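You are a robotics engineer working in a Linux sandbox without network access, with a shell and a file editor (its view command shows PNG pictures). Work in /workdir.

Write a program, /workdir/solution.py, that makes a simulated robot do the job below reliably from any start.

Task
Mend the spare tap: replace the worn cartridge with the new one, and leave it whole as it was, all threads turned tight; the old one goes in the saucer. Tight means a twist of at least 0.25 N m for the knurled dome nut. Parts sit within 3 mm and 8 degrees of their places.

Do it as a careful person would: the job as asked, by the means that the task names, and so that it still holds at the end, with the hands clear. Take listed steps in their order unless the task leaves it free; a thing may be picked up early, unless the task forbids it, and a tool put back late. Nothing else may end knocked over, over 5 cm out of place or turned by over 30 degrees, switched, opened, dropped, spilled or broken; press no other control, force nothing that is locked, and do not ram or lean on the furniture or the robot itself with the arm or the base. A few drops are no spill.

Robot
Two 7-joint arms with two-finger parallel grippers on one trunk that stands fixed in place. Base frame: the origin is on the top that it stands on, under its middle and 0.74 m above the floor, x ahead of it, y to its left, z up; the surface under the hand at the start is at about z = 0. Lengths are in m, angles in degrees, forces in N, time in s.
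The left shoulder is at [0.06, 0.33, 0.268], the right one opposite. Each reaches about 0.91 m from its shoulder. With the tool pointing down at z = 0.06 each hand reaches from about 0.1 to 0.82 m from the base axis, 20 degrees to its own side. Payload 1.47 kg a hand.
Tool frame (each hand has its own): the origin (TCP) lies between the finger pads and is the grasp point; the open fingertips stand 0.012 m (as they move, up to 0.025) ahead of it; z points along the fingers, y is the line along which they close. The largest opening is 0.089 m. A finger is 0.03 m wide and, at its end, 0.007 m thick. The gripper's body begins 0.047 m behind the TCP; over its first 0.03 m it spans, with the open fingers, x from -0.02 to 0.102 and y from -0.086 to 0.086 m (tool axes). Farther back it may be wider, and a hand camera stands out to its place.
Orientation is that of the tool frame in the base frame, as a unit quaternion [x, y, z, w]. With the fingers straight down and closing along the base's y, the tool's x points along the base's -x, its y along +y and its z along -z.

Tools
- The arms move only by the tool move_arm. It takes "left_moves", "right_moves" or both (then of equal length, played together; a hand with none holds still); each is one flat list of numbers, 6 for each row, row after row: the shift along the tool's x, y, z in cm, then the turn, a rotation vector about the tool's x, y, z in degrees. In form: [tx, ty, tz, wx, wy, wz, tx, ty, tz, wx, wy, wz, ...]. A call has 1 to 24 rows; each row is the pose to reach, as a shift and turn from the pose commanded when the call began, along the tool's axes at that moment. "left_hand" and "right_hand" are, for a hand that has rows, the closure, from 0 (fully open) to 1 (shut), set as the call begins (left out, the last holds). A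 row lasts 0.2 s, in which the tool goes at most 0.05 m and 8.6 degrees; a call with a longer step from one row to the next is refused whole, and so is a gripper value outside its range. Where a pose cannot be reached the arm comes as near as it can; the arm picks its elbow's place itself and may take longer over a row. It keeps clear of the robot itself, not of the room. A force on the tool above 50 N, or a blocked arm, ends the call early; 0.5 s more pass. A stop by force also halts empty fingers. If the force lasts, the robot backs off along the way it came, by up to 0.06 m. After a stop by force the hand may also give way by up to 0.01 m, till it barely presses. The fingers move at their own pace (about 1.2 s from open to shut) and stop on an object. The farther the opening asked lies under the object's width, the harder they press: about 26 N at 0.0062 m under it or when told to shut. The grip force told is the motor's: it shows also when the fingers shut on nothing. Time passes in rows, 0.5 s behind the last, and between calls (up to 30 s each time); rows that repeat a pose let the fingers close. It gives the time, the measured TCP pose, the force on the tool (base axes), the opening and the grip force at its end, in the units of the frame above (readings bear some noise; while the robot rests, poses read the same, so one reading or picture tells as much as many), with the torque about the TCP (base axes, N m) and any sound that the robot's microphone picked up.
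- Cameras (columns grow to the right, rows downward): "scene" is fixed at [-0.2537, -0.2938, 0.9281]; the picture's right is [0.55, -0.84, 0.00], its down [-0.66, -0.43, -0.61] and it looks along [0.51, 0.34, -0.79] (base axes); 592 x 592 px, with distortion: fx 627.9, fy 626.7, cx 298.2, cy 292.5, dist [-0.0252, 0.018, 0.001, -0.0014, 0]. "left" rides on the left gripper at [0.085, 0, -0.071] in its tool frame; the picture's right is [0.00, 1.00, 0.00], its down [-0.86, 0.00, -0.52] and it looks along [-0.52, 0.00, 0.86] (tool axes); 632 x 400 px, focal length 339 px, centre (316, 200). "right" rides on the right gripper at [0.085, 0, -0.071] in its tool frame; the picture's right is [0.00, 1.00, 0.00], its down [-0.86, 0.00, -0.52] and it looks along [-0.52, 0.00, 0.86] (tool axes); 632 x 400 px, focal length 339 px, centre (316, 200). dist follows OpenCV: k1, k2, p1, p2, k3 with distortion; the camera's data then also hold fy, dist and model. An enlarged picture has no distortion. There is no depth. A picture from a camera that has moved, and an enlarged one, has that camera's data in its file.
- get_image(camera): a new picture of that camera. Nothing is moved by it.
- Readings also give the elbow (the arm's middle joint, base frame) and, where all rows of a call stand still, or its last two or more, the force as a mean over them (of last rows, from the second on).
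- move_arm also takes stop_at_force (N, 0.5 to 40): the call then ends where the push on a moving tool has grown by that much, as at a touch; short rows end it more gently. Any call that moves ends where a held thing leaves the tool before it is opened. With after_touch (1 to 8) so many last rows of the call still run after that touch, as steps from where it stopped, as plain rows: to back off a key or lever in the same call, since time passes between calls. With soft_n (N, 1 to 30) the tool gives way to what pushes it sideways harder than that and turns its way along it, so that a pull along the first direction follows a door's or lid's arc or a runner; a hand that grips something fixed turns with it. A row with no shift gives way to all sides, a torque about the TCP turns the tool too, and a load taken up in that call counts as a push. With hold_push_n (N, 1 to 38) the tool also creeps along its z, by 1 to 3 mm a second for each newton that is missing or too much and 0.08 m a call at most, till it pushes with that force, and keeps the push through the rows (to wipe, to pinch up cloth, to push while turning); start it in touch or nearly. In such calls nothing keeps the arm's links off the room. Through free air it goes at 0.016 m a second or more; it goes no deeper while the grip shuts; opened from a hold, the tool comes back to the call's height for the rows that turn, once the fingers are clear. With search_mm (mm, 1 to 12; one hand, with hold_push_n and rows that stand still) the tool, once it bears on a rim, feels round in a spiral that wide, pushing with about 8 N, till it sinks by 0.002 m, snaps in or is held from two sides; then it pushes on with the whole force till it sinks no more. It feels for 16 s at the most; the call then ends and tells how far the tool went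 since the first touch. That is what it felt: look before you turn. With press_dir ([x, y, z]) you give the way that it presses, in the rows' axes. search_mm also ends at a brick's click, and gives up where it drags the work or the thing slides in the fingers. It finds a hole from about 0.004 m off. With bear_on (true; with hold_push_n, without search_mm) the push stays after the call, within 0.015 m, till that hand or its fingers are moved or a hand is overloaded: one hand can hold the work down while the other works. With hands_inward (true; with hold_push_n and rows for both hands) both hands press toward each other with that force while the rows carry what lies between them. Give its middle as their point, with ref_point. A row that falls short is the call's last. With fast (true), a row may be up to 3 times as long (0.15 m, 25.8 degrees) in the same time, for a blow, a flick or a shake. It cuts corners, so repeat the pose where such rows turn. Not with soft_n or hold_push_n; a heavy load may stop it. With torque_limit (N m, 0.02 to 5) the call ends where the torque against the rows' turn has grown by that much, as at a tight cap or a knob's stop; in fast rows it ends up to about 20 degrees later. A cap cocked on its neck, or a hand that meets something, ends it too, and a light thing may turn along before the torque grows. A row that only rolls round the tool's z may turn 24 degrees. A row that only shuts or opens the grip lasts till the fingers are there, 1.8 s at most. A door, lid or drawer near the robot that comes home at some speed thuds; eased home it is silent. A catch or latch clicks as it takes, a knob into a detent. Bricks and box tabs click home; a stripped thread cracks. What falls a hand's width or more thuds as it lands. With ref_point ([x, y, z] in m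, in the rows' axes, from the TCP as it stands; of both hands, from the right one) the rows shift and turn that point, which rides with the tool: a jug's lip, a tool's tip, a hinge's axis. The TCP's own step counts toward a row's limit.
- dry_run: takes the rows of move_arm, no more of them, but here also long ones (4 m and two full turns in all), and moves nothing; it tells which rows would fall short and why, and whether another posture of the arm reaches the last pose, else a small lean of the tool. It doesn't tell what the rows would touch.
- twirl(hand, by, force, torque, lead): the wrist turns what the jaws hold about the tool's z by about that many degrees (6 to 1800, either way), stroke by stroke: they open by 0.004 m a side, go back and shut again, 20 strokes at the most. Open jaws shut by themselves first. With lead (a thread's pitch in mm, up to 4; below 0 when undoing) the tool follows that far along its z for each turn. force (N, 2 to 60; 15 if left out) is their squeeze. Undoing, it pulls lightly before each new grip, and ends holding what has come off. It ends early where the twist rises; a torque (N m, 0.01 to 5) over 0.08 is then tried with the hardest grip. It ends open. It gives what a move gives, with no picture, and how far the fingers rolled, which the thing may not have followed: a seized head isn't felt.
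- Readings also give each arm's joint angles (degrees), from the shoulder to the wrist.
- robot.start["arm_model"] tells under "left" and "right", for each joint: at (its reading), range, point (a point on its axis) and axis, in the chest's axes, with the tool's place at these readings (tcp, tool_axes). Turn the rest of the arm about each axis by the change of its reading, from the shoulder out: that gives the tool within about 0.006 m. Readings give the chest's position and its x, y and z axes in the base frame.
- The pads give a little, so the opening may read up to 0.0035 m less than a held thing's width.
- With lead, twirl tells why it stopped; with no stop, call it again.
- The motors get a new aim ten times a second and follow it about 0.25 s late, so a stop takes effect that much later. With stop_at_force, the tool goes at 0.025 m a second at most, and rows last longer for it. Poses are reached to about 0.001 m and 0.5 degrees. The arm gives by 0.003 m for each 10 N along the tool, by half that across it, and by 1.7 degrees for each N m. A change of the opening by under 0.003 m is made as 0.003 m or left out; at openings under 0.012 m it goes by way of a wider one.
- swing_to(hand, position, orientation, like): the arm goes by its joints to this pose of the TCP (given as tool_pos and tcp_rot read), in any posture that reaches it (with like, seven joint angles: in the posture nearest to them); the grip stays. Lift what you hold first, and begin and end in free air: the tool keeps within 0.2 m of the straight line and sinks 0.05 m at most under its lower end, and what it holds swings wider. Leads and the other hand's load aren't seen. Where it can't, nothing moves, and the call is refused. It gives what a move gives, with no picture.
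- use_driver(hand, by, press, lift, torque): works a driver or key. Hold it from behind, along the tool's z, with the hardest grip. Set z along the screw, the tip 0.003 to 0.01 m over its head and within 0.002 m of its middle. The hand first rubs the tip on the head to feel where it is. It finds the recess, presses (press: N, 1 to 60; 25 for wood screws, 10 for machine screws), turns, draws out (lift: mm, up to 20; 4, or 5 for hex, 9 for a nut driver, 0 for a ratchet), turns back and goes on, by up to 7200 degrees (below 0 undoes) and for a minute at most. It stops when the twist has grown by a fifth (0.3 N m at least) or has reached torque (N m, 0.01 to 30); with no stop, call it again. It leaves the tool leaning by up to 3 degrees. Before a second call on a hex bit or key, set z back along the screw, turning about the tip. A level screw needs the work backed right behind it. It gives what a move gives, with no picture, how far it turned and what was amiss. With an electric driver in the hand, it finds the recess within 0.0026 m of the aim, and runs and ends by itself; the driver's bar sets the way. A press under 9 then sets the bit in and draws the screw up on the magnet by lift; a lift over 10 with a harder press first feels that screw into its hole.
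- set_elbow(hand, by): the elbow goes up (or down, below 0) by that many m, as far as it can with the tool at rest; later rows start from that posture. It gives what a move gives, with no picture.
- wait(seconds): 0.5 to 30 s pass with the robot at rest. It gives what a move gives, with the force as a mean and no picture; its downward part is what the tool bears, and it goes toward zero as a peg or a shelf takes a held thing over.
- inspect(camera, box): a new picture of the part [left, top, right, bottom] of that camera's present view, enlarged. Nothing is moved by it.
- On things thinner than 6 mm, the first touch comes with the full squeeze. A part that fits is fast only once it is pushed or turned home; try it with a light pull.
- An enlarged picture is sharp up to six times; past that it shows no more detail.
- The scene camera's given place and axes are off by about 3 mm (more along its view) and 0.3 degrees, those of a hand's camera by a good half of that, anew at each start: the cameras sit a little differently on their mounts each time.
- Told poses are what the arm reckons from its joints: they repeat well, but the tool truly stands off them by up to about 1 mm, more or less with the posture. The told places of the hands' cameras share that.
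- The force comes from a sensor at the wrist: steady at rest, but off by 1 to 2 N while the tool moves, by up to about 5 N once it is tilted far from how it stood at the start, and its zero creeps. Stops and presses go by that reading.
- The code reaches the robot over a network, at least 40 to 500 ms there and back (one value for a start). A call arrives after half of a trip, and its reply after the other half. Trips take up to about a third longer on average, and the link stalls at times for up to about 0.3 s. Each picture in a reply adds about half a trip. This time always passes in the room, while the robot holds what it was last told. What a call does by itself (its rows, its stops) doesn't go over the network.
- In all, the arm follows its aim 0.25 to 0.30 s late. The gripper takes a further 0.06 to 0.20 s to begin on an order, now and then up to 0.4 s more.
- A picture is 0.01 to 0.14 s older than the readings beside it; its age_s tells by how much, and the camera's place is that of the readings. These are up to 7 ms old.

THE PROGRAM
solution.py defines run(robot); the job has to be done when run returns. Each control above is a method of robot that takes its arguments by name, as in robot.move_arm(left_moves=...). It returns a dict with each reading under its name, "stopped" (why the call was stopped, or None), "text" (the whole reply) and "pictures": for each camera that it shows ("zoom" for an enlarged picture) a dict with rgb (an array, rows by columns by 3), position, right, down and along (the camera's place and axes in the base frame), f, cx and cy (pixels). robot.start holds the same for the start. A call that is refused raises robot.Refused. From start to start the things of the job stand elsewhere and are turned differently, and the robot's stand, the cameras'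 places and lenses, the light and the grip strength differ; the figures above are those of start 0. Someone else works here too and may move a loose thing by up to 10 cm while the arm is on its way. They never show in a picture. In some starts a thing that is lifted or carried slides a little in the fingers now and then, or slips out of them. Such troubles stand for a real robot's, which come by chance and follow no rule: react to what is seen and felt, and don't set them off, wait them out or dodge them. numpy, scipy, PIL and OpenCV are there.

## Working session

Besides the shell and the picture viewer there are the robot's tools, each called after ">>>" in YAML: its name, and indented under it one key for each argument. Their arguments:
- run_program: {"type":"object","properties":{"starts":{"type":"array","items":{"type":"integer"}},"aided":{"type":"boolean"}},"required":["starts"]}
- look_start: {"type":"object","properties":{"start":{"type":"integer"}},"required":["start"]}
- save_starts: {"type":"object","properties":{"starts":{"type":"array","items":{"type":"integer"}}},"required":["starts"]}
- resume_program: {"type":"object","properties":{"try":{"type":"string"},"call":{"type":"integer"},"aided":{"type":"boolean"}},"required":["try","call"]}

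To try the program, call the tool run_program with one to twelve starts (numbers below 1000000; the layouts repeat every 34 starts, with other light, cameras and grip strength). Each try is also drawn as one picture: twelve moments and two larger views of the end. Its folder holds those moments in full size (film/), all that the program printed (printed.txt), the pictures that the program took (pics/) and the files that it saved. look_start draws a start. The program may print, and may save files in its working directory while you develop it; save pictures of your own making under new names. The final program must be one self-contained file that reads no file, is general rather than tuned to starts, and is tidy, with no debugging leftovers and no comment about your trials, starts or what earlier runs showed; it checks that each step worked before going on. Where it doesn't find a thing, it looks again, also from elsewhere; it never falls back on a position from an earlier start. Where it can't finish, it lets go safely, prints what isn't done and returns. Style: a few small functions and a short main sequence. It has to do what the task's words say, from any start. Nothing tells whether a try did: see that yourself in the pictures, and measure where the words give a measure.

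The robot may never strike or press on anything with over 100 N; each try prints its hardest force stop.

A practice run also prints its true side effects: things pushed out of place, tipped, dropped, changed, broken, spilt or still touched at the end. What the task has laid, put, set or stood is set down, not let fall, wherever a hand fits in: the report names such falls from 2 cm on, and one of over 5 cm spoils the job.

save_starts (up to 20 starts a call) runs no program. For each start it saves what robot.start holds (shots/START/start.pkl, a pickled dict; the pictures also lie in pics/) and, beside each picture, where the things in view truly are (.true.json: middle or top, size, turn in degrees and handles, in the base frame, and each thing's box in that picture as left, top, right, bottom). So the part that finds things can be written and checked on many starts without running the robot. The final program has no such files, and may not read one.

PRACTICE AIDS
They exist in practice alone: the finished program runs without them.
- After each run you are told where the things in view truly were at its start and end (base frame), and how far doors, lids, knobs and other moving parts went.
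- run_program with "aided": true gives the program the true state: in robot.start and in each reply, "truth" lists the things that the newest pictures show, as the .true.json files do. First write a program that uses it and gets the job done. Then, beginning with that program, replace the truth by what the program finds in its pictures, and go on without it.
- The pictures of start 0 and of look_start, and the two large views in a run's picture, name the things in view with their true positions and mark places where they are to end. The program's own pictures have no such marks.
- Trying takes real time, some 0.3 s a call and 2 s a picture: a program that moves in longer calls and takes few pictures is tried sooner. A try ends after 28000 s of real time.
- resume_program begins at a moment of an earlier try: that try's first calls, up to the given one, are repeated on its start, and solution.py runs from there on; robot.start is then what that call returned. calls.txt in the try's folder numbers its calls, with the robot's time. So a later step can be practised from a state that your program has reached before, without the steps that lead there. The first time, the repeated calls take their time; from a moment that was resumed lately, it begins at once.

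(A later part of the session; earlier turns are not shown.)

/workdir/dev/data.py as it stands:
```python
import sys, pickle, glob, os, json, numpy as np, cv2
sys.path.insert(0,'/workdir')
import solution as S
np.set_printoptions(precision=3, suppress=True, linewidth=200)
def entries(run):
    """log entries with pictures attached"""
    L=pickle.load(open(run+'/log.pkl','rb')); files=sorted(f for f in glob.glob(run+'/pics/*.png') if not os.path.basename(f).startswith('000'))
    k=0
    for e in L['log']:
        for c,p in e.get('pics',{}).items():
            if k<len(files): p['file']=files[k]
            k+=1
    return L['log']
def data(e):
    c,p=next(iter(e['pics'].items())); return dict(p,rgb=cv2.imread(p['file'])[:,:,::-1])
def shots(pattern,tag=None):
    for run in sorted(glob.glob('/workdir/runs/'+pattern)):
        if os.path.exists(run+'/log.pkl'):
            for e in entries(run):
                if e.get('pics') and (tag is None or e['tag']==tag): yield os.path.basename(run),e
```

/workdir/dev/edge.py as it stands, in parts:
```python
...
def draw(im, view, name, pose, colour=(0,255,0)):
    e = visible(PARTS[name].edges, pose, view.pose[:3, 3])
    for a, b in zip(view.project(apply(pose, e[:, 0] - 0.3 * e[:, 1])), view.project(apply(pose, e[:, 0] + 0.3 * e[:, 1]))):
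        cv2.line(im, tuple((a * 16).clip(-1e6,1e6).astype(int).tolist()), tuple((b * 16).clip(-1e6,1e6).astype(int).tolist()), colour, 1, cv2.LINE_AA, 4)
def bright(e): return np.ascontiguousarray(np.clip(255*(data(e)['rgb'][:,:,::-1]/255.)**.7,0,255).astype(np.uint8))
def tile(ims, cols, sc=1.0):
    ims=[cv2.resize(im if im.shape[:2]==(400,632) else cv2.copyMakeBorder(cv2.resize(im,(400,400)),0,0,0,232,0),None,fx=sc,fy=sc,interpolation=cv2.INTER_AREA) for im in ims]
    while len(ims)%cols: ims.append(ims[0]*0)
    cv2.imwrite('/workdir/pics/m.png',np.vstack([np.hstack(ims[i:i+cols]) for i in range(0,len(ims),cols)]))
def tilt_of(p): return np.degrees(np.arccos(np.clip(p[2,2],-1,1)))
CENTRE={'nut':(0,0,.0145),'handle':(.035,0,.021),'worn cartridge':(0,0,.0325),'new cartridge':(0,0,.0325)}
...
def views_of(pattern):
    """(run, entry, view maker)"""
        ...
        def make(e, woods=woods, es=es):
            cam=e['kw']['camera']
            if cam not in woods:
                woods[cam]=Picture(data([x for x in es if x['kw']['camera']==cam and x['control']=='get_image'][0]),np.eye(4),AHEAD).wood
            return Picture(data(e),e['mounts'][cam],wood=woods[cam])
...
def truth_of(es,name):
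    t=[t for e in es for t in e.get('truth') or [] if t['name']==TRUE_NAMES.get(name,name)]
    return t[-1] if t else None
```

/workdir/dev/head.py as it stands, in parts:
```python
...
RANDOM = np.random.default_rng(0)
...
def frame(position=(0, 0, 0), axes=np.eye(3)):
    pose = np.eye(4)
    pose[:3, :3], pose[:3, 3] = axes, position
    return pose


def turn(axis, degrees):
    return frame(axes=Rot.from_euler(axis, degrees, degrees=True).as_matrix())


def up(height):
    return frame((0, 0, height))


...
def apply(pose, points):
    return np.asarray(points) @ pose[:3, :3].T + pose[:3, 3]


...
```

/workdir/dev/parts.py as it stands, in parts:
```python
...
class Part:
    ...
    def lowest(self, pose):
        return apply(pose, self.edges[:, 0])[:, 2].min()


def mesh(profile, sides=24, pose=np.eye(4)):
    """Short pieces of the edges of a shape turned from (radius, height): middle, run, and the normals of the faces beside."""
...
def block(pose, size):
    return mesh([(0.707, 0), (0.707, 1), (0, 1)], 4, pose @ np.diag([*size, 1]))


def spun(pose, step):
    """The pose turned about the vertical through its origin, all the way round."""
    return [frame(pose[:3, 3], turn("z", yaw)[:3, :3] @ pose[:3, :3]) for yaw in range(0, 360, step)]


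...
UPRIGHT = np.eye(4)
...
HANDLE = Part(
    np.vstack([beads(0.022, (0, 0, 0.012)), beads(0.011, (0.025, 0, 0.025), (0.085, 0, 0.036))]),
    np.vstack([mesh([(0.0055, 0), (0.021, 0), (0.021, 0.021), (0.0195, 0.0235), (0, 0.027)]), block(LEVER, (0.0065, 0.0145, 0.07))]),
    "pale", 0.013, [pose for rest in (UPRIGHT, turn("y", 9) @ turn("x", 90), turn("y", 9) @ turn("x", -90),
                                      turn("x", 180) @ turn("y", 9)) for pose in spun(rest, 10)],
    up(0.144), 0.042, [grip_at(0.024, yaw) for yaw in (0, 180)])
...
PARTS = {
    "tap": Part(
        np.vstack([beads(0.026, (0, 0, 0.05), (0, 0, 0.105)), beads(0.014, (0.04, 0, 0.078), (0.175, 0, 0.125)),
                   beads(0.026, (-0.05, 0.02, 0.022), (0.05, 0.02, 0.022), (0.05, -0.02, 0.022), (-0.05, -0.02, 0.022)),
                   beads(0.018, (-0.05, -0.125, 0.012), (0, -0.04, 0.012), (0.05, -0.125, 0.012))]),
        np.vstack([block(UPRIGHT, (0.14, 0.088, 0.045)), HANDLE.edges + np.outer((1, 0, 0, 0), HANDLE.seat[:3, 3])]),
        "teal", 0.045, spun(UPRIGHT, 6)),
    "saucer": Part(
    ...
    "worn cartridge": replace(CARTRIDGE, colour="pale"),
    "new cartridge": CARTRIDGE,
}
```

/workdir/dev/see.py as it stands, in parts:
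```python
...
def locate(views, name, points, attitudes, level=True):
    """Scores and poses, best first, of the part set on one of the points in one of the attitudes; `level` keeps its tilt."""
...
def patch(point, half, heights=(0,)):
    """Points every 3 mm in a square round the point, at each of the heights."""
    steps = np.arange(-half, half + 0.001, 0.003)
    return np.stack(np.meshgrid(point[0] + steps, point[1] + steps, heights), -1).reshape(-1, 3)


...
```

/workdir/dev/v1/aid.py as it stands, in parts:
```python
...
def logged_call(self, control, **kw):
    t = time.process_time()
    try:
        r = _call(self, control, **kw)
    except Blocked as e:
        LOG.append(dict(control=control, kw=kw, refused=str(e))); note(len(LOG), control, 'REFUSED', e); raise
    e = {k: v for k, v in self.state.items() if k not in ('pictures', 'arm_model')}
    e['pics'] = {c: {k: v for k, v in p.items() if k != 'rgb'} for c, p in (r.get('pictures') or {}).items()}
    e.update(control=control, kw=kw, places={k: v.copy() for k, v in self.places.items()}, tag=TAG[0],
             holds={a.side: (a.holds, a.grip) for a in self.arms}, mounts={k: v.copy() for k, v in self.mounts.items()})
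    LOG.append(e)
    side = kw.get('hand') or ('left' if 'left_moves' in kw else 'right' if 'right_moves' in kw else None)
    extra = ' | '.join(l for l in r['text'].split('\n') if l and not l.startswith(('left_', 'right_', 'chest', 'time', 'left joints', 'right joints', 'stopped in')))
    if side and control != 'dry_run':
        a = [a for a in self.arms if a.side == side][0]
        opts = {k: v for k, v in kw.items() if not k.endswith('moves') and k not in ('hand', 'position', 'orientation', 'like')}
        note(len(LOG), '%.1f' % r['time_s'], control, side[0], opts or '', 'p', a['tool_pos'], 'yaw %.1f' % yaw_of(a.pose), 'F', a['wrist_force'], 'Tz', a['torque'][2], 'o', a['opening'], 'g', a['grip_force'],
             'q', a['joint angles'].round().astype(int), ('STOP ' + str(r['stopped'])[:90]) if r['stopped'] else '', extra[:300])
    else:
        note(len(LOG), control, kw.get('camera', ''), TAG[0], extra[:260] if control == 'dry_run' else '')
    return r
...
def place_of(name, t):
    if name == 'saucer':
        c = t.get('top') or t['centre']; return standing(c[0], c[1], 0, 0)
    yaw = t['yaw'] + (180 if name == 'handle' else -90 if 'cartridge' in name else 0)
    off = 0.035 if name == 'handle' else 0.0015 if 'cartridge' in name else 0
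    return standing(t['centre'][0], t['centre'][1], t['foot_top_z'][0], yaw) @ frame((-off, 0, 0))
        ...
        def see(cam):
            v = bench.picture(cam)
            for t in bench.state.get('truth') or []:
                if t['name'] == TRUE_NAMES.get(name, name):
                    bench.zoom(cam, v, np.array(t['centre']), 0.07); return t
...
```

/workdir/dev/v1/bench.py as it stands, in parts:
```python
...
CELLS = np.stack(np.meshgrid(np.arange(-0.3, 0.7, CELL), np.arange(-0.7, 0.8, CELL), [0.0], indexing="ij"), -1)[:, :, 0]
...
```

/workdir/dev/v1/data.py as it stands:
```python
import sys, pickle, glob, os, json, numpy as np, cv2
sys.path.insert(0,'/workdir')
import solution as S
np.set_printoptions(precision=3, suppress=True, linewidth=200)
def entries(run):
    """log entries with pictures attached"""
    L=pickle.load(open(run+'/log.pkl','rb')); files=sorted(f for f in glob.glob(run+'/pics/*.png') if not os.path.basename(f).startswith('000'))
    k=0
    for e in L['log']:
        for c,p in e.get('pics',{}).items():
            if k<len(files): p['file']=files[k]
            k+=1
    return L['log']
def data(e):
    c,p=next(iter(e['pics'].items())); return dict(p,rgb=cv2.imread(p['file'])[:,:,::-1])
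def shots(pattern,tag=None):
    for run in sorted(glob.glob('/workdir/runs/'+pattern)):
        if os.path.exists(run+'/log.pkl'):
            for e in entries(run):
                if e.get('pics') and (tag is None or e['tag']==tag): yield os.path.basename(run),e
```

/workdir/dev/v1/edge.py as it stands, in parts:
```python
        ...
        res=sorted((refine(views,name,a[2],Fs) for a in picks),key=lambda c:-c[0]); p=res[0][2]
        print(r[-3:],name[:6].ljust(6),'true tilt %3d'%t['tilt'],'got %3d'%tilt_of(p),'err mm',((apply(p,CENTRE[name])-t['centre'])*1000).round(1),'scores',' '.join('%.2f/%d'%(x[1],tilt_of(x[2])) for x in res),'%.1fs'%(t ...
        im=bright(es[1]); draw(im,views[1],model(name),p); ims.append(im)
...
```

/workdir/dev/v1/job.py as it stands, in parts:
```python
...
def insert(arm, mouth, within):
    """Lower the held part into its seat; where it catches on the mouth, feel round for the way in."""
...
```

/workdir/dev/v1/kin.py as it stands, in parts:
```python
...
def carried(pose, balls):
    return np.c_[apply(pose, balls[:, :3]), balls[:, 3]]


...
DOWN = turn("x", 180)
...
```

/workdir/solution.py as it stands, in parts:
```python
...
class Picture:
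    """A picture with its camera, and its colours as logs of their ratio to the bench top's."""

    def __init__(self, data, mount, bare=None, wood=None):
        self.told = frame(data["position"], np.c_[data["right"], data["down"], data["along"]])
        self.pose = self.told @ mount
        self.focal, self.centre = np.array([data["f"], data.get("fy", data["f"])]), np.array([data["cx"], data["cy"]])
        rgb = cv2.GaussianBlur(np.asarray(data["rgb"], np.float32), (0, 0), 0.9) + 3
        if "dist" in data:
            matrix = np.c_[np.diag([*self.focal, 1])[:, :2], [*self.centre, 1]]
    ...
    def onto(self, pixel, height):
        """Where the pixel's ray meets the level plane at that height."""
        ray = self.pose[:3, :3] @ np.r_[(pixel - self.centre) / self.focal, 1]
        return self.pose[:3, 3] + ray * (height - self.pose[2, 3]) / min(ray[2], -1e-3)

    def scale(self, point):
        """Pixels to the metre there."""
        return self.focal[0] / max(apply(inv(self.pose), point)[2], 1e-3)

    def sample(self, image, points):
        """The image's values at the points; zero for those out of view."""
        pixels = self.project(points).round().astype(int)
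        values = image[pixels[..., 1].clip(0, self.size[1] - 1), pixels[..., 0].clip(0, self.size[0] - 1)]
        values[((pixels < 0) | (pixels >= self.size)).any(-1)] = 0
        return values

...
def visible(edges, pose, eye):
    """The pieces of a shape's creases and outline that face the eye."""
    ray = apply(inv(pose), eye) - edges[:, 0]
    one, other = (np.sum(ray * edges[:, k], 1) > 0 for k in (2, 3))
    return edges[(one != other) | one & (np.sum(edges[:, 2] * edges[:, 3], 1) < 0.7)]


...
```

```bash
cd /workdir && python3 - <<'E'
s=open('/workdir/dev/parts.py').read()
s=s.replace('''np.vstack([block(UPRIGHT, (0.14, 0.088, 0.045)), HANDLE.edges + np.outer((1, 0, 0, 0), HANDLE.seat[:3, 3])]),
        "teal", 0.045, spun(UPRIGHT, 6)),''','''np.vstack([block(UPRIGHT, (0.14, 0.088, 0.045)), mesh([(0.021, 0.144), (0.021, 0.167), (0, 0.171)])]),
        "teal", 0.045, spun(UPRIGHT, 10)[:18]),''')
open('/workdir/dev/parts.py','w').write(s)
s=open('/workdir/dev/see.py').read()
s=s.replace('''    """Points every 3 mm in a square round the point, at each of the heights."""
    steps = np.arange(-half, half + 0.001, 0.003)''','''    """Points in a square round the point, at each of the heights."""
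    steps = np.arange(-half, half + 0.001, 0.003 if half < 0.1 else 0.005)''')
open('/workdir/dev/see.py','w').write(s)
E
./mk.sh job.py aid.py
cat > dev/t_survey.py <<'E'
from edge import *
for r,es,make in views_of(sys.argv[1]):
    es=[e for e in es if e['tag'].startswith('survey') and e['control']=='get_image'][:3]
    vs=[make(e) for e in es]; out=[]
    for name in ('tap','saucer','new cartridge'):
        t0=time.time(); pts=CELLS[:1,0]; pts=patch((0.2,0.1),0.5); pts=pts[abs(pts[:,0]-0.2)<0.27]
        n='handle' if name=='tap' else name; t=truth_of(es,n); P=place_of(n,t) if t else np.eye(4); o=[]; false=[0]
        for v in vs:
            f=locate([v],name,pts,PARTS[name].rests if name=='tap' else [UPRIGHT])
            false+=[s for s,p in f if p is not None and norm((p-P)[:2,3])>0.015]
            o.append('%.2f'%max([s for s,p in f if p is not None and norm((p-P)[:2,3])<0.015]+[0]))
        out.append('%s %s f%.2f %.0fs'%(name[:3],' '.join(o),max(false),time.time()-t0))
    print(r[-3:],' | '.join(out),flush=True)
E
timeout 280 python3 dev/t_survey.py '018*' > /tmp/a.txt &
timeout 280 python3 dev/t_survey.py '019*' > /tmp/b.txt; wait; cat /tmp/a.txt /tmp/b.txt
```

```text
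137 tap 0.59 0.66 0.24 f0.57 9s | sau 0.89 0.90 0.76 f0.28 2s | new 0.70 0.65 0.61 f0.50 2s
173 tap 0.66 0.64 0.58 f0.52 10s | sau 0.93 0.93 0.90 f0.39 3s | new 0.55 0.72 0.74 f0.41 2s
174 tap 0.60 0.73 0.00 f0.59 11s | sau 0.86 0.87 0.85 f0.21 3s | new 0.60 0.70 0.00 f0.54 3s
175 tap 0.62 0.69 0.00 f0.38 8s | sau 0.85 0.90 0.87 f0.25 3s | new 0.54 0.68 0.00 f0.61 3s
178 tap 0.66 0.66 0.54 f0.58 10s | sau 0.87 0.89 0.62 f0.35 4s | new 0.64 0.56 0.00 f0.65 3s
179 tap 0.51 0.70 0.50 f0.40 11s | sau 0.85 0.92 0.85 f0.25 3s | new 0.57 0.65 0.47 f0.57 4s
185 tap 0.73 0.53 0.55 f0.47 7s | sau 0.83 0.47 0.89 f0.38 3s | new 0.00 0.55 0.57 f0.29 3s
188 tap 0.56 0.32 0.55 f0.34 9s | sau 0.40 0.00 0.54 f0.44 3s | new 0.67 0.00 0.57 f0.42 3s
190 tap 0.73 0.56 0.59 f0.55 10s | sau 0.91 0.90 0.87 f0.25 3s | new 0.69 0.64 0.51 f0.62 2s
195 tap 0.68 0.75 0.33 f0.40 13s | sau 0.93 0.84 0.00 f0.78 4s | new 0.69 0.75 0.00 f0.56 4s
201 tap 0.56 0.30 0.59 f0.32 7s | sau 0.41 0.00 0.75 f0.59 3s | new 0.72 0.18 0.50 f0.37 2s
202 tap 0.64 0.63 0.65 f0.50 11s | sau 0.92 0.88 0.58 f0.39 3s | new 0.59 0.73 0.57 f0.39 4s
204 tap 0.60 0.71 0.59 f0.55 11s | sau 0.86 0.89 0.00 f0.29 2s | new 0.64 0.77 0.63 f0.58 3s
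205 tap 0.66 0.70 0.54 f0.39 10s | sau 0.90 0.91 0.84 f0.35 3s | new 0.69 0.64 0.80 f0.66 2s
206 tap 0.40 0.00 0.55 f0.52 14s | sau 0.89 0.89 0.51 f0.32 3s | new 0.57 0.68 0.68 f0.55 2s
207 tap 0.69 0.66 0.00 f0.55 9s | sau 0.90 0.89 0.49 f0.26 3s | new 0.58 0.67 0.00 f0.49 2s
208 tap 0.58 0.66 0.57 f0.54 8s | sau 0.86 0.86 0.00 f0.48 3s | new 0.63 0.66 0.62 f0.31 3s
210 tap 0.60 0.70 0.44 f0.55 12s | sau 0.87 0.87 0.79 f0.34 3s | new 0.64 0.75 0.52 f0.49 3s
211 tap 0.56 0.67 0.36 f0.53 12s | sau 0.80 0.85 0.46 f0.31 5s | new 0.59 0.72 0.58 f0.43 4s
214 tap 0.61 0.68 0.50 f0.41 10s | sau 0.88 0.89 0.34 f0.28 2s | new 0.54 0.60 0.70 f0.43 3s
215 tap 0.53 0.66 0.59 f0.57 12s | sau 0.82 0.87 0.00 f0.34 3s | new 0.56 0.72 0.62 f0.55 3s
216 tap 0.63 0.61 0.61 f0.58 11s | sau 0.86 0.85 0.00 f0.34 2s | new 0.66 0.74 0.60 f0.51 3s
217 tap 0.61 0.68 0.50 f0.41 10s | sau 0.84 0.89 0.85 f0.35 3s | new 0.68 0.62 0.21 f0.58 3s
218 tap 0.66 0.70 0.43 f0.44 8s | sau 0.83 0.91 0.86 f0.69 1s | new 0.61 0.77 0.62 f0.58 1s
```

```bash
cd /workdir && cat > dev/t_close.py <<'E'
from edge import *
def attitudes(name):
    if name=='handle':
        return [p for pitch in (-25,0,25) for roll in range(0,360,30) for p in spun(turn('y',pitch)@turn('x',roll),12)]
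    return [UPRIGHT,DOWN]+[p for tilt in range(18,180,18) for p in spun(turn('y',tilt),int(16/np.sin(np.radians(tilt))))]
ims=[]
for r,es,make in views_of(sys.argv[1]):
  for name in CENTRE:
    cs=[e for e in es if e['tag']=='close '+name and e['control']=='inspect']
    if not cs: continue
    t=truth_of(cs,name); views=[make(e) for e in cs]; c=np.array(t['centre'])+RANDOM.normal(0,.004,3); high=c[2]>0.08
    if high: c[:2]=cs[0]['places']['tap'][:2,3]
    t0=time.time(); o={}
    for n in CENTRE:
        if n=='handle' and name!='handle' and not high and sys.argv[2:]!=['all']: continue
        o[n]=locate(views,n,patch(c,0.045 if n=='handle' and not high else 0.021,np.arange(0.097,0.16,0.007) if high else [0]),attitudes(n) if high else PARTS[n].rests,False)
    res=o.pop(name); p=res[0][1]
    if p is None: print(r,name,'none'); continue
    print(r[-3:],name[:6].ljust(6),'tilt %3d'%t['tilt'],'got %3d'%tilt_of(p),'err',((apply(p,CENTRE[name])-t['centre'])*1000).round(0),' '.join('%.2f/%d'%(x[0],tilt_of(x[1])) for x in res[:4]),'| wrong',' '.join('%s %.2f'%(n[:3],f[0][0]) for n,f in o.items()),'%.0fs'%(time.time()-t0),flush=True)
    im=bright(cs[1]); draw(im,views[1],name,p); ims.append(im)
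tile(ims,5,0.45)
E
timeout 570 python3 dev/t_close.py '019_start20*' > /tmp/a.txt &
timeout 570 python3 dev/t_close.py '019_start21*' > /tmp/b.txt; wait; cat /tmp/a.txt /tmp/b.txt
```

```text
204 nut    tilt   0 got   0 err [-1. -1. -1.] 0.80/0 0.56/179 0.56/178 0.56/178 | wrong han 0.41 wor 0.36 new 0.22 171s
204 handle tilt  90 got  94 err [ 0. -2. -2.] 0.67/94 0.40/81 0.39/24 0.36/105 | wrong nut 0.00 wor 0.33 new 0.00 16s
205 handle tilt   0 got   1 err [ 2.  0. -1.] 0.64/1 0.64/1 0.64/1 0.45/147 | wrong nut 0.41 wor 0.34 new 0.32 155s
206 handle tilt   0 got   3 err [ 1. -0. -1.] 0.76/3 0.59/146 0.42/85 0.34/93 | wrong nut 0.44 wor 0.32 new 0.33 21s
207 nut    tilt  90 got  89 err [-0.  0. -1.] 0.80/89 0.59/86 0.46/163 0.42/41 | wrong wor 0.40 new 0.00 9s
207 handle tilt   0 got   1 err [-0. -0. -0.] 0.75/1 0.50/155 0.40/44 0.28/81 | wrong nut 0.44 wor 0.21 new 0.00 26s
207 worn c tilt   0 got   3 err [0. 1. 2.] 0.65/3 0.34/98 0.32/107 0.26/73 | wrong nut 0.46 new 0.00 9s
207 new ca tilt   0 got   0 err [ 1. -1.  2.] 0.74/0 0.29/100 0.29/77 0.28/101 | wrong nut 0.47 wor 0.73 7s
208 nut    tilt   0 got   0 err [ 1. -0. -1.] 0.82/0 0.55/179 0.54/179 0.54/179 | wrong han 0.38 wor 0.39 new 0.17 91s
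208 handle tilt   0 got   1 err [ 1.  0. -1.] 0.63/1 0.58/32 0.52/148 0.43/162 | wrong nut 0.00 wor 0.17 new 0.32 6s
210 nut    tilt   0 got  60 err [ 24. -33.  32.] 0.45/60 0.29/73 0.15/80 0.12/114 | wrong wor 0.19 new 0.00 8s
210 worn c tilt   0 got   0 err [1. 2. 1.] 0.66/0 0.26/105 0.26/104 0.23/105 | wrong nut 0.35 new 0.00 5s
210 new ca tilt  29 got  27 err [ 0. -1.  1.] 0.66/27 0.65/28 0.65/28 0.62/147 | wrong nut 0.53 han 0.48 wor 0.66 165s
211 nut    tilt   0 got   0 err [-1. -0. -3.] 0.83/0 0.53/178 0.35/79 0.28/87 | wrong wor 0.26 new 0.00 5s
211 new ca tilt   0 got   0 err [-2.  1. -0.] 0.66/0 0.22/88 0.22/88 0.22/106 | wrong nut 0.31 wor 0.67 8s
214 nut    tilt   0 got   0 err [ 1. -1. -3.] 0.84/0 0.57/174 0.54/60 0.50/57 | wrong wor 0.28 new 0.00 5s
214 worn c tilt   0 got   0 err [ 2. -3.  1.] 0.66/0 0.27/121 0.26/113 0.21/83 | wrong nut 0.00 new 0.00 3s
214 new ca tilt  90 got  92 err [ 0. -1. -1.] 0.65/92 0.47/87 0.25/104 0.22/105 | wrong nut 0.44 wor 0.66 9s
215 nut    tilt   0 got   1 err [-1. -0. -0.] 0.83/1 0.53/179 0.50/66 0.48/59 | wrong wor 0.32 new 0.35 11s
215 handle tilt   0 got   3 err [-1. -0. -2.] 0.64/3 0.61/9 0.36/172 0.33/109 | wrong nut 0.00 wor 0.14 new 0.00 17s
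215 worn c tilt  90 got  93 err [ 0.  1. -1.] 0.47/93 0.32/87 0.22/107 0.22/107 | wrong nut 0.32 new 0.00 5s
215 new ca tilt   0 got   0 err [-1.  0.  1.] 0.58/0 0.20/106 0.19/76 0.19/98 | wrong nut 0.30 wor 0.58 11s
216 nut    tilt   0 got   1 err [-1.  0. -1.] 0.81/1 0.53/176 0.50/85 0.48/62 | wrong wor 0.34 new 0.00 6s
216 handle tilt   0 got   0 err [-1.  1. -1.] 0.71/0 0.52/158 0.41/62 0.37/56 | wrong nut 0.34 wor 0.19 new 0.00 20s
216 worn c tilt   0 got   0 err [-2.  1. -1.] 0.68/0 0.25/95 0.25/87 0.25/100 | wrong nut 0.35 new 0.00 9s
217 nut    tilt   0 got   1 err [-1. -0. -1.] 0.74/1 0.48/71 0.42/70 0.41/170 | wrong wor 0.38 new 0.00 8s
217 handle tilt   0 got   3 err [-1.  0. -1.] 0.69/3 0.59/19 0.44/168 0.37/75 | wrong nut 0.00 wor 0.17 new 0.00 15s
218 handle tilt  52 got 155 err [0. 0. 0.] 0.41/155 0.41/161 0.39/163 0.39/29 | wrong nut 0.36 wor 0.29 new 0.29 155s
```

```bash
cd /workdir && cat > dev/see.py <<'E'
# ---------------------------------------------------------------- seeing

class Picture:
    """A picture with its camera, and its colours as logs of their ratio to the bench top's."""

    def __init__(self, data, mount, bare=None, wood=None):
        self.told = frame(data["position"], np.c_[data["right"], data["down"], data["along"]])
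        self.pose = self.told @ mount
        self.lens = np.array([[data["f"], 0, data["cx"]], [0, data.get("fy", data["f"]), data["cy"]], [0, 0, 1]])
        rgb = cv2.GaussianBlur(np.asarray(data["rgb"], np.float32), (0, 0), 0.9)
        if "dist" in data:
            rgb = cv2.undistort(rgb, self.lens, np.array(data["dist"]))
        self.size = np.array(rgb.shape[1::-1])
        self.wood = wood
        if bare is not None:
            colours = self.sample(rgb, bare)
            colours = colours[colours[:, 2] < 0.88 * colours[:, 0]]
            self.wood = np.median(colours, 0) if len(colours) > 30 or wood is None else wood
        r, g, b = np.log((rgb + 3) / (self.wood + 3)).transpose(2, 0, 1)
        red, blue, light = r - g, b - g, (r + g + b) / 3
        warm, violet = (blue - red < 0.15) & (light > -1), blue + 0.5 * red
        self.masks = {"red": red > 0.3, "dark": (light < -0.45) & (blue - red > 0.12) | (light < -1.1),
                      "blue": (violet > 0.38) & (red < -0.05), "teal": (violet < 0.38) & (blue > 0.3) & (red < -0.22)}
        self.masks.update(pale=~np.any(list(self.masks.values()), 0), warm=warm, wood=warm & (abs(red + 0.5 * blue) < 0.065))
        self.redness, self.slopes = r - b, np.gradient(np.log(rgb + 6), axis=(0, 1))

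    def project(self, points, pose=None):
        local = apply(inv(self.pose if pose is None else pose), points) @ self.lens.T
        return local[..., :2] / np.maximum(local[..., 2:], 1e-3)

    def onto(self, pixel, height):
        """Where the pixel's ray meets the level plane at that height."""
        ray = self.pose[:3, :3] @ inv(self.lens) @ np.r_[pixel, 1]
        return self.pose[:3, 3] + ray * (height - self.pose[2, 3]) / min(ray[2], -1e-3)

    def scale(self, point):
        """Pixels to the metre there."""
        return self.lens[0, 0] / max(apply(inv(self.pose), point)[2], 0.05)

    def sample(self, image, points):
        """The image's values at the points; zero for those out of view."""
        pixels = self.project(points).round().astype(int).clip(-1, self.size) + 1
        return np.pad(image, [(1, 1), (1, 1), (0, 0)][:image.ndim])[pixels[..., 1], pixels[..., 0]]

    def shows(self, points):
        return (abs(self.project(points) - self.size / 2) < self.size / 2 - 1).all(-1)

    def blobs(self, mask):
        """The pixels (column, row) of each patch of the mask."""
        patches = ndimage.value_indices(ndimage.label(mask)[0], ignore_value=0).values()
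        return [np.c_[columns, rows] for rows, columns in patches if len(rows) > 8]

    def edge_map(self, blur, point):
        """For each pixel a vector: its length (up to 1) tells how clearly an edge runs there, half its angle which way."""
        dy, dx = self.slopes
        terms = np.dstack([(dy * dy - dx * dx).sum(2), (-2 * dx * dy).sum(2), (dx * dx + dy * dy).sum(2)])
        terms = cv2.GaussianBlur(terms, (0, 0), np.clip(blur * self.scale(point), 0.8, 12))
        return terms[..., :2] / (terms[..., 2:] + 4 * np.median(terms[..., 2]) + 1e-6)


def visible(edges, pose, eye):
    """The pieces of a shape's creases and outline that face the eye."""
    facing = np.einsum("nkj,nj->kn", edges[:, 2:], apply(inv(pose), eye) - edges[:, 0]) > 0
    return edges[(facing[0] != facing[1]) | facing[0] & (np.einsum("nj,nj->n", edges[:, 2], edges[:, 3]) < 0.7)]


def agreement(maps, part, pose, moves):
    """How well the part's edges fit the views' edge maps, from -1 to 1, after each small move (shift, turn about its middle)."""
    scores, length, middle = 0, 0, apply(pose, (0, 0, part.middle))
    for view, edge_map in maps:
        edges = visible(part.edges, pose, view.pose[:3, 3])
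        points = apply(pose, edges[:, 0])
        run = (view.project(points + edges[:, 1] @ pose[:3, :3].T) - view.project(points)) @ (1, 1j) / view.scale(middle)
        wanted = abs(run) * np.exp(2j * np.angle(run))
        axes = np.eye(3)[:, None] + 0 * points
        terms = np.vstack([[points - view.pose[:3, 3]], axes, np.cross(axes, points - middle)]) @ view.pose[:3, :3] @ view.lens.T
        u, v, w = np.insert(moves, 0, 1, 1).astype(np.float32) @ terms.transpose(2, 0, 1).astype(np.float32, order="C")
        seen = cv2.remap(edge_map, u / w, v / w, cv2.INTER_LINEAR)
        scores += seen.reshape(len(moves), -1) @ wanted.astype(np.complex64).view(np.float32)
        length += abs(run).sum()
    return scores / length


def refine(maps, part, pose, spread):
    """Improve the pose by trying small moves and narrowing in on the best ones."""
    spread = np.diag(spread)
    for _ in range(12):
        moves = RANDOM.normal(size=(200, 6)) @ spread
        best = moves[np.argsort(-agreement(maps, part, pose, moves))[:20]]
        move, middle = best.mean(0), apply(pose, (0, 0, part.middle))
        pose = frame(middle + move[:3], Rot.from_rotvec(move[3:]).as_matrix()) @ frame(-middle) @ pose
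        spread = np.linalg.qr(np.vstack([0.7 * spread, 0.17 * (best - 0.6 * move)]), "r")
    return pose


def rating(maps, part, pose):
    """The agreement of the edges, lowered where the colour within them is wrong."""
    inside = apply(pose, 0.7 * part.edges[:, 0] + (0, 0, 0.3 * part.middle))
    right = np.concatenate([view.sample(view.masks[part.colour], inside[view.shows(inside)]) for view, _ in maps])
    return agreement(maps, part, pose, np.zeros((1, 6)))[0] * min(1, 2.5 * right.sum() / (len(right) + 1))


def locate(views, name, points, attitudes, level=True):
    """Ratings and poses, best first, of the part set on one of the points in one of the attitudes; `level` keeps its tilt."""
    part, found, picks = PARTS[name], [], []
    reach = 0.7 * np.median(norm(part.edges[:, 0, :2], axis=1))
    coloured = [view.sample(ndimage.distance_transform_edt(~view.masks[part.colour]) < reach * view.scale(points.mean(0)),
                            points + (0, 0, part.middle)) for view in views]
    points = points[np.any(coloured, 0)]
    if not len(points):
        return [(0, None)]
    rough, fine = ([(view, view.edge_map(blur, points.mean(0))) for view in views] for blur in (0.0013, 0.0004))
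    tiles = np.unique((points[:, :2] - points[:, :2].min(0)) // 0.1, axis=0, return_inverse=True)[1].ravel()
    for tile in (points[tiles == k] for k in range(tiles.max() + 1)):
        moves = np.c_[tile - tile.mean(0), 0 * tile]
        for attitude in attitudes:
            pose = attitude @ up(-part.middle)
            pose = frame(tile.mean(0)) @ up(-part.lowest(pose)) @ pose
            scores = agreement(rough, part, pose, moves)
            found.append((scores.max(), frame(moves[scores.argmax(), :3]) @ pose))
    for _, pose in sorted(found, key=lambda pair: -pair[0]):
        if len(picks) < 8 and all(pose[:3, 2] @ other[:3, 2] < 0.85 or norm(pose[:3, 3] - other[:3, 3]) > 0.015 for other in picks):
            picks.append(pose)
    spread = np.array([0.002, 0.002, 0, 0, 0, 0.06] if level else [0.002, 0.002, 0.003, 0.15, 0.15, 0.06])
    picks = [refine(fine, part, refine(rough, part, pose, spread), spread / 3) for pose in picks]
    return sorted(((rating(fine, part, pose), pose) for pose in picks), key=lambda pair: -pair[0])


def patch(point, half, heights=(0,)):
    """Points in a square round the point, at each of the heights."""
    steps = np.arange(-half, half + 0.001, 0.003 if half < 0.1 else 0.004)
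    return np.stack(np.meshgrid(point[0] + steps, point[1] + steps, heights), -1).reshape(-1, 3)


E
sed -n '/^def find_dots/,$p' dev/v1/see.py >> dev/see.py; ./mk.sh job.py aid.py
cat > dev/t_wide.py <<'E'
from edge import *
for r,es,make in views_of(sys.argv[1]):
  for name in CENTRE:
    cs=[e for e in es if e['tag']=='after '+name]
    t=truth_of(cs,name)
    if not t or not -0.01<t['centre'][2]<0.06: continue
    cs=cs[:-3]+cs[-2:] if len(cs)==4 else cs
    views=[make(e) for e in cs]; c=np.array(t['centre']); t0=time.time()
    pts=patch(c+RANDOM.normal(0,.05,3),0.25); pts=pts[(pts[:,0]>-.07)&(pts[:,0]<.45)]
    known=np.vstack([carried(p,PARTS[n.lstrip('x') if n[0]!='x' else 'nut'].balls) for n,p in cs[0]['places'].items() if n!=name]); known=known[known[:,2]<0.06]
    pts=pts[(cdist(pts[:,:2],known[:,:2])-known[:,3]).min(1)>0.005]
    res=locate(views,name,pts,PARTS[name].rests)
    d=[norm((apply(p,CENTRE[name])-c)[:2]) for s,p in res]
    print(r[-3:],name[:6].ljust(6),c[:2],'tilt %3d'%t['tilt'],'views',sum(any(x['name']==t['name'] for x in e['truth']) for e in cs),' '.join('%s%.2f/%d'%('*' if x<0.025 else '',s,tilt_of(p)) for (s,p),x in list(zip(res,d))[:6]),'%.0fs'%(time.time()-t0),flush=True)
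E
timeout 570 python3 dev/t_wide.py '019_start20*' > /tmp/a.txt &
timeout 570 python3 dev/t_wide.py '019_start21*' > /tmp/b.txt; wait; cat /tmp/a.txt /tmp/b.txt
```

```text
204 handle [0.367 0.497] tilt  90 views 3 0.38/89 0.37/89 0.37/89 0.36/89 0.36/89 0.35/89 6s
206 handle [0.304 0.539] tilt   0 views 3 0.42/89 0.42/89 0.39/89 0.39/89 0.37/89 0.36/89 7s
207 nut    [0.259 0.442] tilt  90 views 3 *0.66/89 *0.56/89 *0.50/179 *0.40/0 *0.35/89 0.27/89 1s
207 handle [0.244 0.469] tilt   0 views 3 *0.41/0 0.40/89 0.40/89 0.37/89 0.37/89 0.35/89 8s
207 worn c [0.312 0.377] tilt   0 views 3 *0.39/0 0.25/89 0.24/89 0.23/89 0.23/89 0.22/89 1s
207 new ca [ 0.036 -0.102] tilt   0 views 3 *0.41/0 *0.25/89 *0.24/89 *0.16/89 *0.14/89 0.03/0 0s
208 handle [0.227 0.272] tilt   0 views 3 *0.44/0 0.41/89 0.38/89 0.38/89 0.37/89 0.37/89 6s
210 nut    [0.211 0.203] tilt   0 views 3 *0.53/0 *0.44/179 0.33/89 0.25/89 *0.19/89 0.04/89 1s
210 handle [0.293 0.233] tilt 171 views 3 *0.41/170 0.40/89 0.40/89 0.37/89 0.34/89 0.32/89 6s
210 worn c [0.313 0.399] tilt   0 views 3 *0.29/0 0.20/89 0.20/89 0.20/89 0.19/89 0.19/89 2s
211 nut    [0.344 0.418] tilt   0 views 3 *0.46/0 *0.35/89 *0.34/179 0.15/89 0.11/89 0.05/89 1s
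211 handle [0.229 0.315] tilt 171 views 3 *0.59/170 0.40/89 *0.38/0 0.37/89 *0.36/89 *0.34/89 7s
211 worn c [0.147 0.354] tilt  90 views 3 *0.46/89 *0.34/89 *0.25/89 *0.25/89 0.25/89 0.24/89 2s
211 new ca [ 0.109 -0.045] tilt   0 views 3 *0.55/0 *0.26/89 *0.25/89 *0.25/89 *0.24/89 *0.21/89 0s
214 nut    [0.316 0.505] tilt   0 views 3 *0.50/0 *0.42/180 *0.39/89 *0.37/89 *0.37/89 *0.36/89 0s
214 handle [0.304 0.13 ] tilt 139 views 3 0.44/89 0.43/89 *0.39/0 0.39/89 0.38/89 *0.37/170 5s
214 worn c [0.07 0.62] tilt   0 views 3 0.20/89 *0.19/0 0.18/89 0.17/89 0.17/89 0.17/89 2s
214 new ca [ 0.081 -0.063] tilt  90 views 3 *0.43/89 *0.42/89 0.00/89 0.00/0 0.00/89 0.00/89 1s
215 nut    [0.288 0.198] tilt   0 views 3 *0.82/0 *0.66/180 *0.48/89 *0.44/89 *0.38/89 *0.37/89 1s
215 handle [0.304 0.333] tilt   0 views 3 *0.49/0 0.41/89 0.37/89 0.33/89 0.32/89 0.32/89 7s
215 worn c [0.308 0.381] tilt  90 views 3 *0.43/89 0.29/89 0.25/89 0.24/89 0.24/89 0.23/89 2s
215 new ca [ 0.108 -0.062] tilt   0 views 3 *0.63/0 *0.28/89 *0.27/89 *0.26/89 *0.26/89 *0.26/89 0s
216 nut    [0.235 0.247] tilt   0 views 3 *0.55/179 *0.52/0 0.42/89 *0.39/89 0.38/89 0.29/89 1s
216 handle [0.085 0.084] tilt   0 views 3 *0.55/0 *0.45/170 0.42/89 0.42/89 0.41/89 0.40/89 5s
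216 worn c [0.275 0.424] tilt   0 views 3 *0.28/0 *0.22/89 0.22/89 0.21/89 *0.21/89 0.20/89 2s
216 new ca [ 0.326 -0.023] tilt  90 views 3 *0.39/89 0.35/89 0.19/89 *0.19/89 *0.18/0 0.02/89 1s
217 nut    [0.234 0.227] tilt   0 views 3 *0.57/0 *0.50/179 0.33/89 0.09/89 0.00/89 0.00/89 1s
217 handle [0.33  0.357] tilt   0 views 3 0.39/89 0.36/89 *0.36/0 0.34/89 0.33/89 0.33/89 7s
217 worn c [0.321 0.184] tilt  90 views 3 *0.35/89 0.29/89 0.26/89 0.24/89 0.24/89 0.23/0 1s
```

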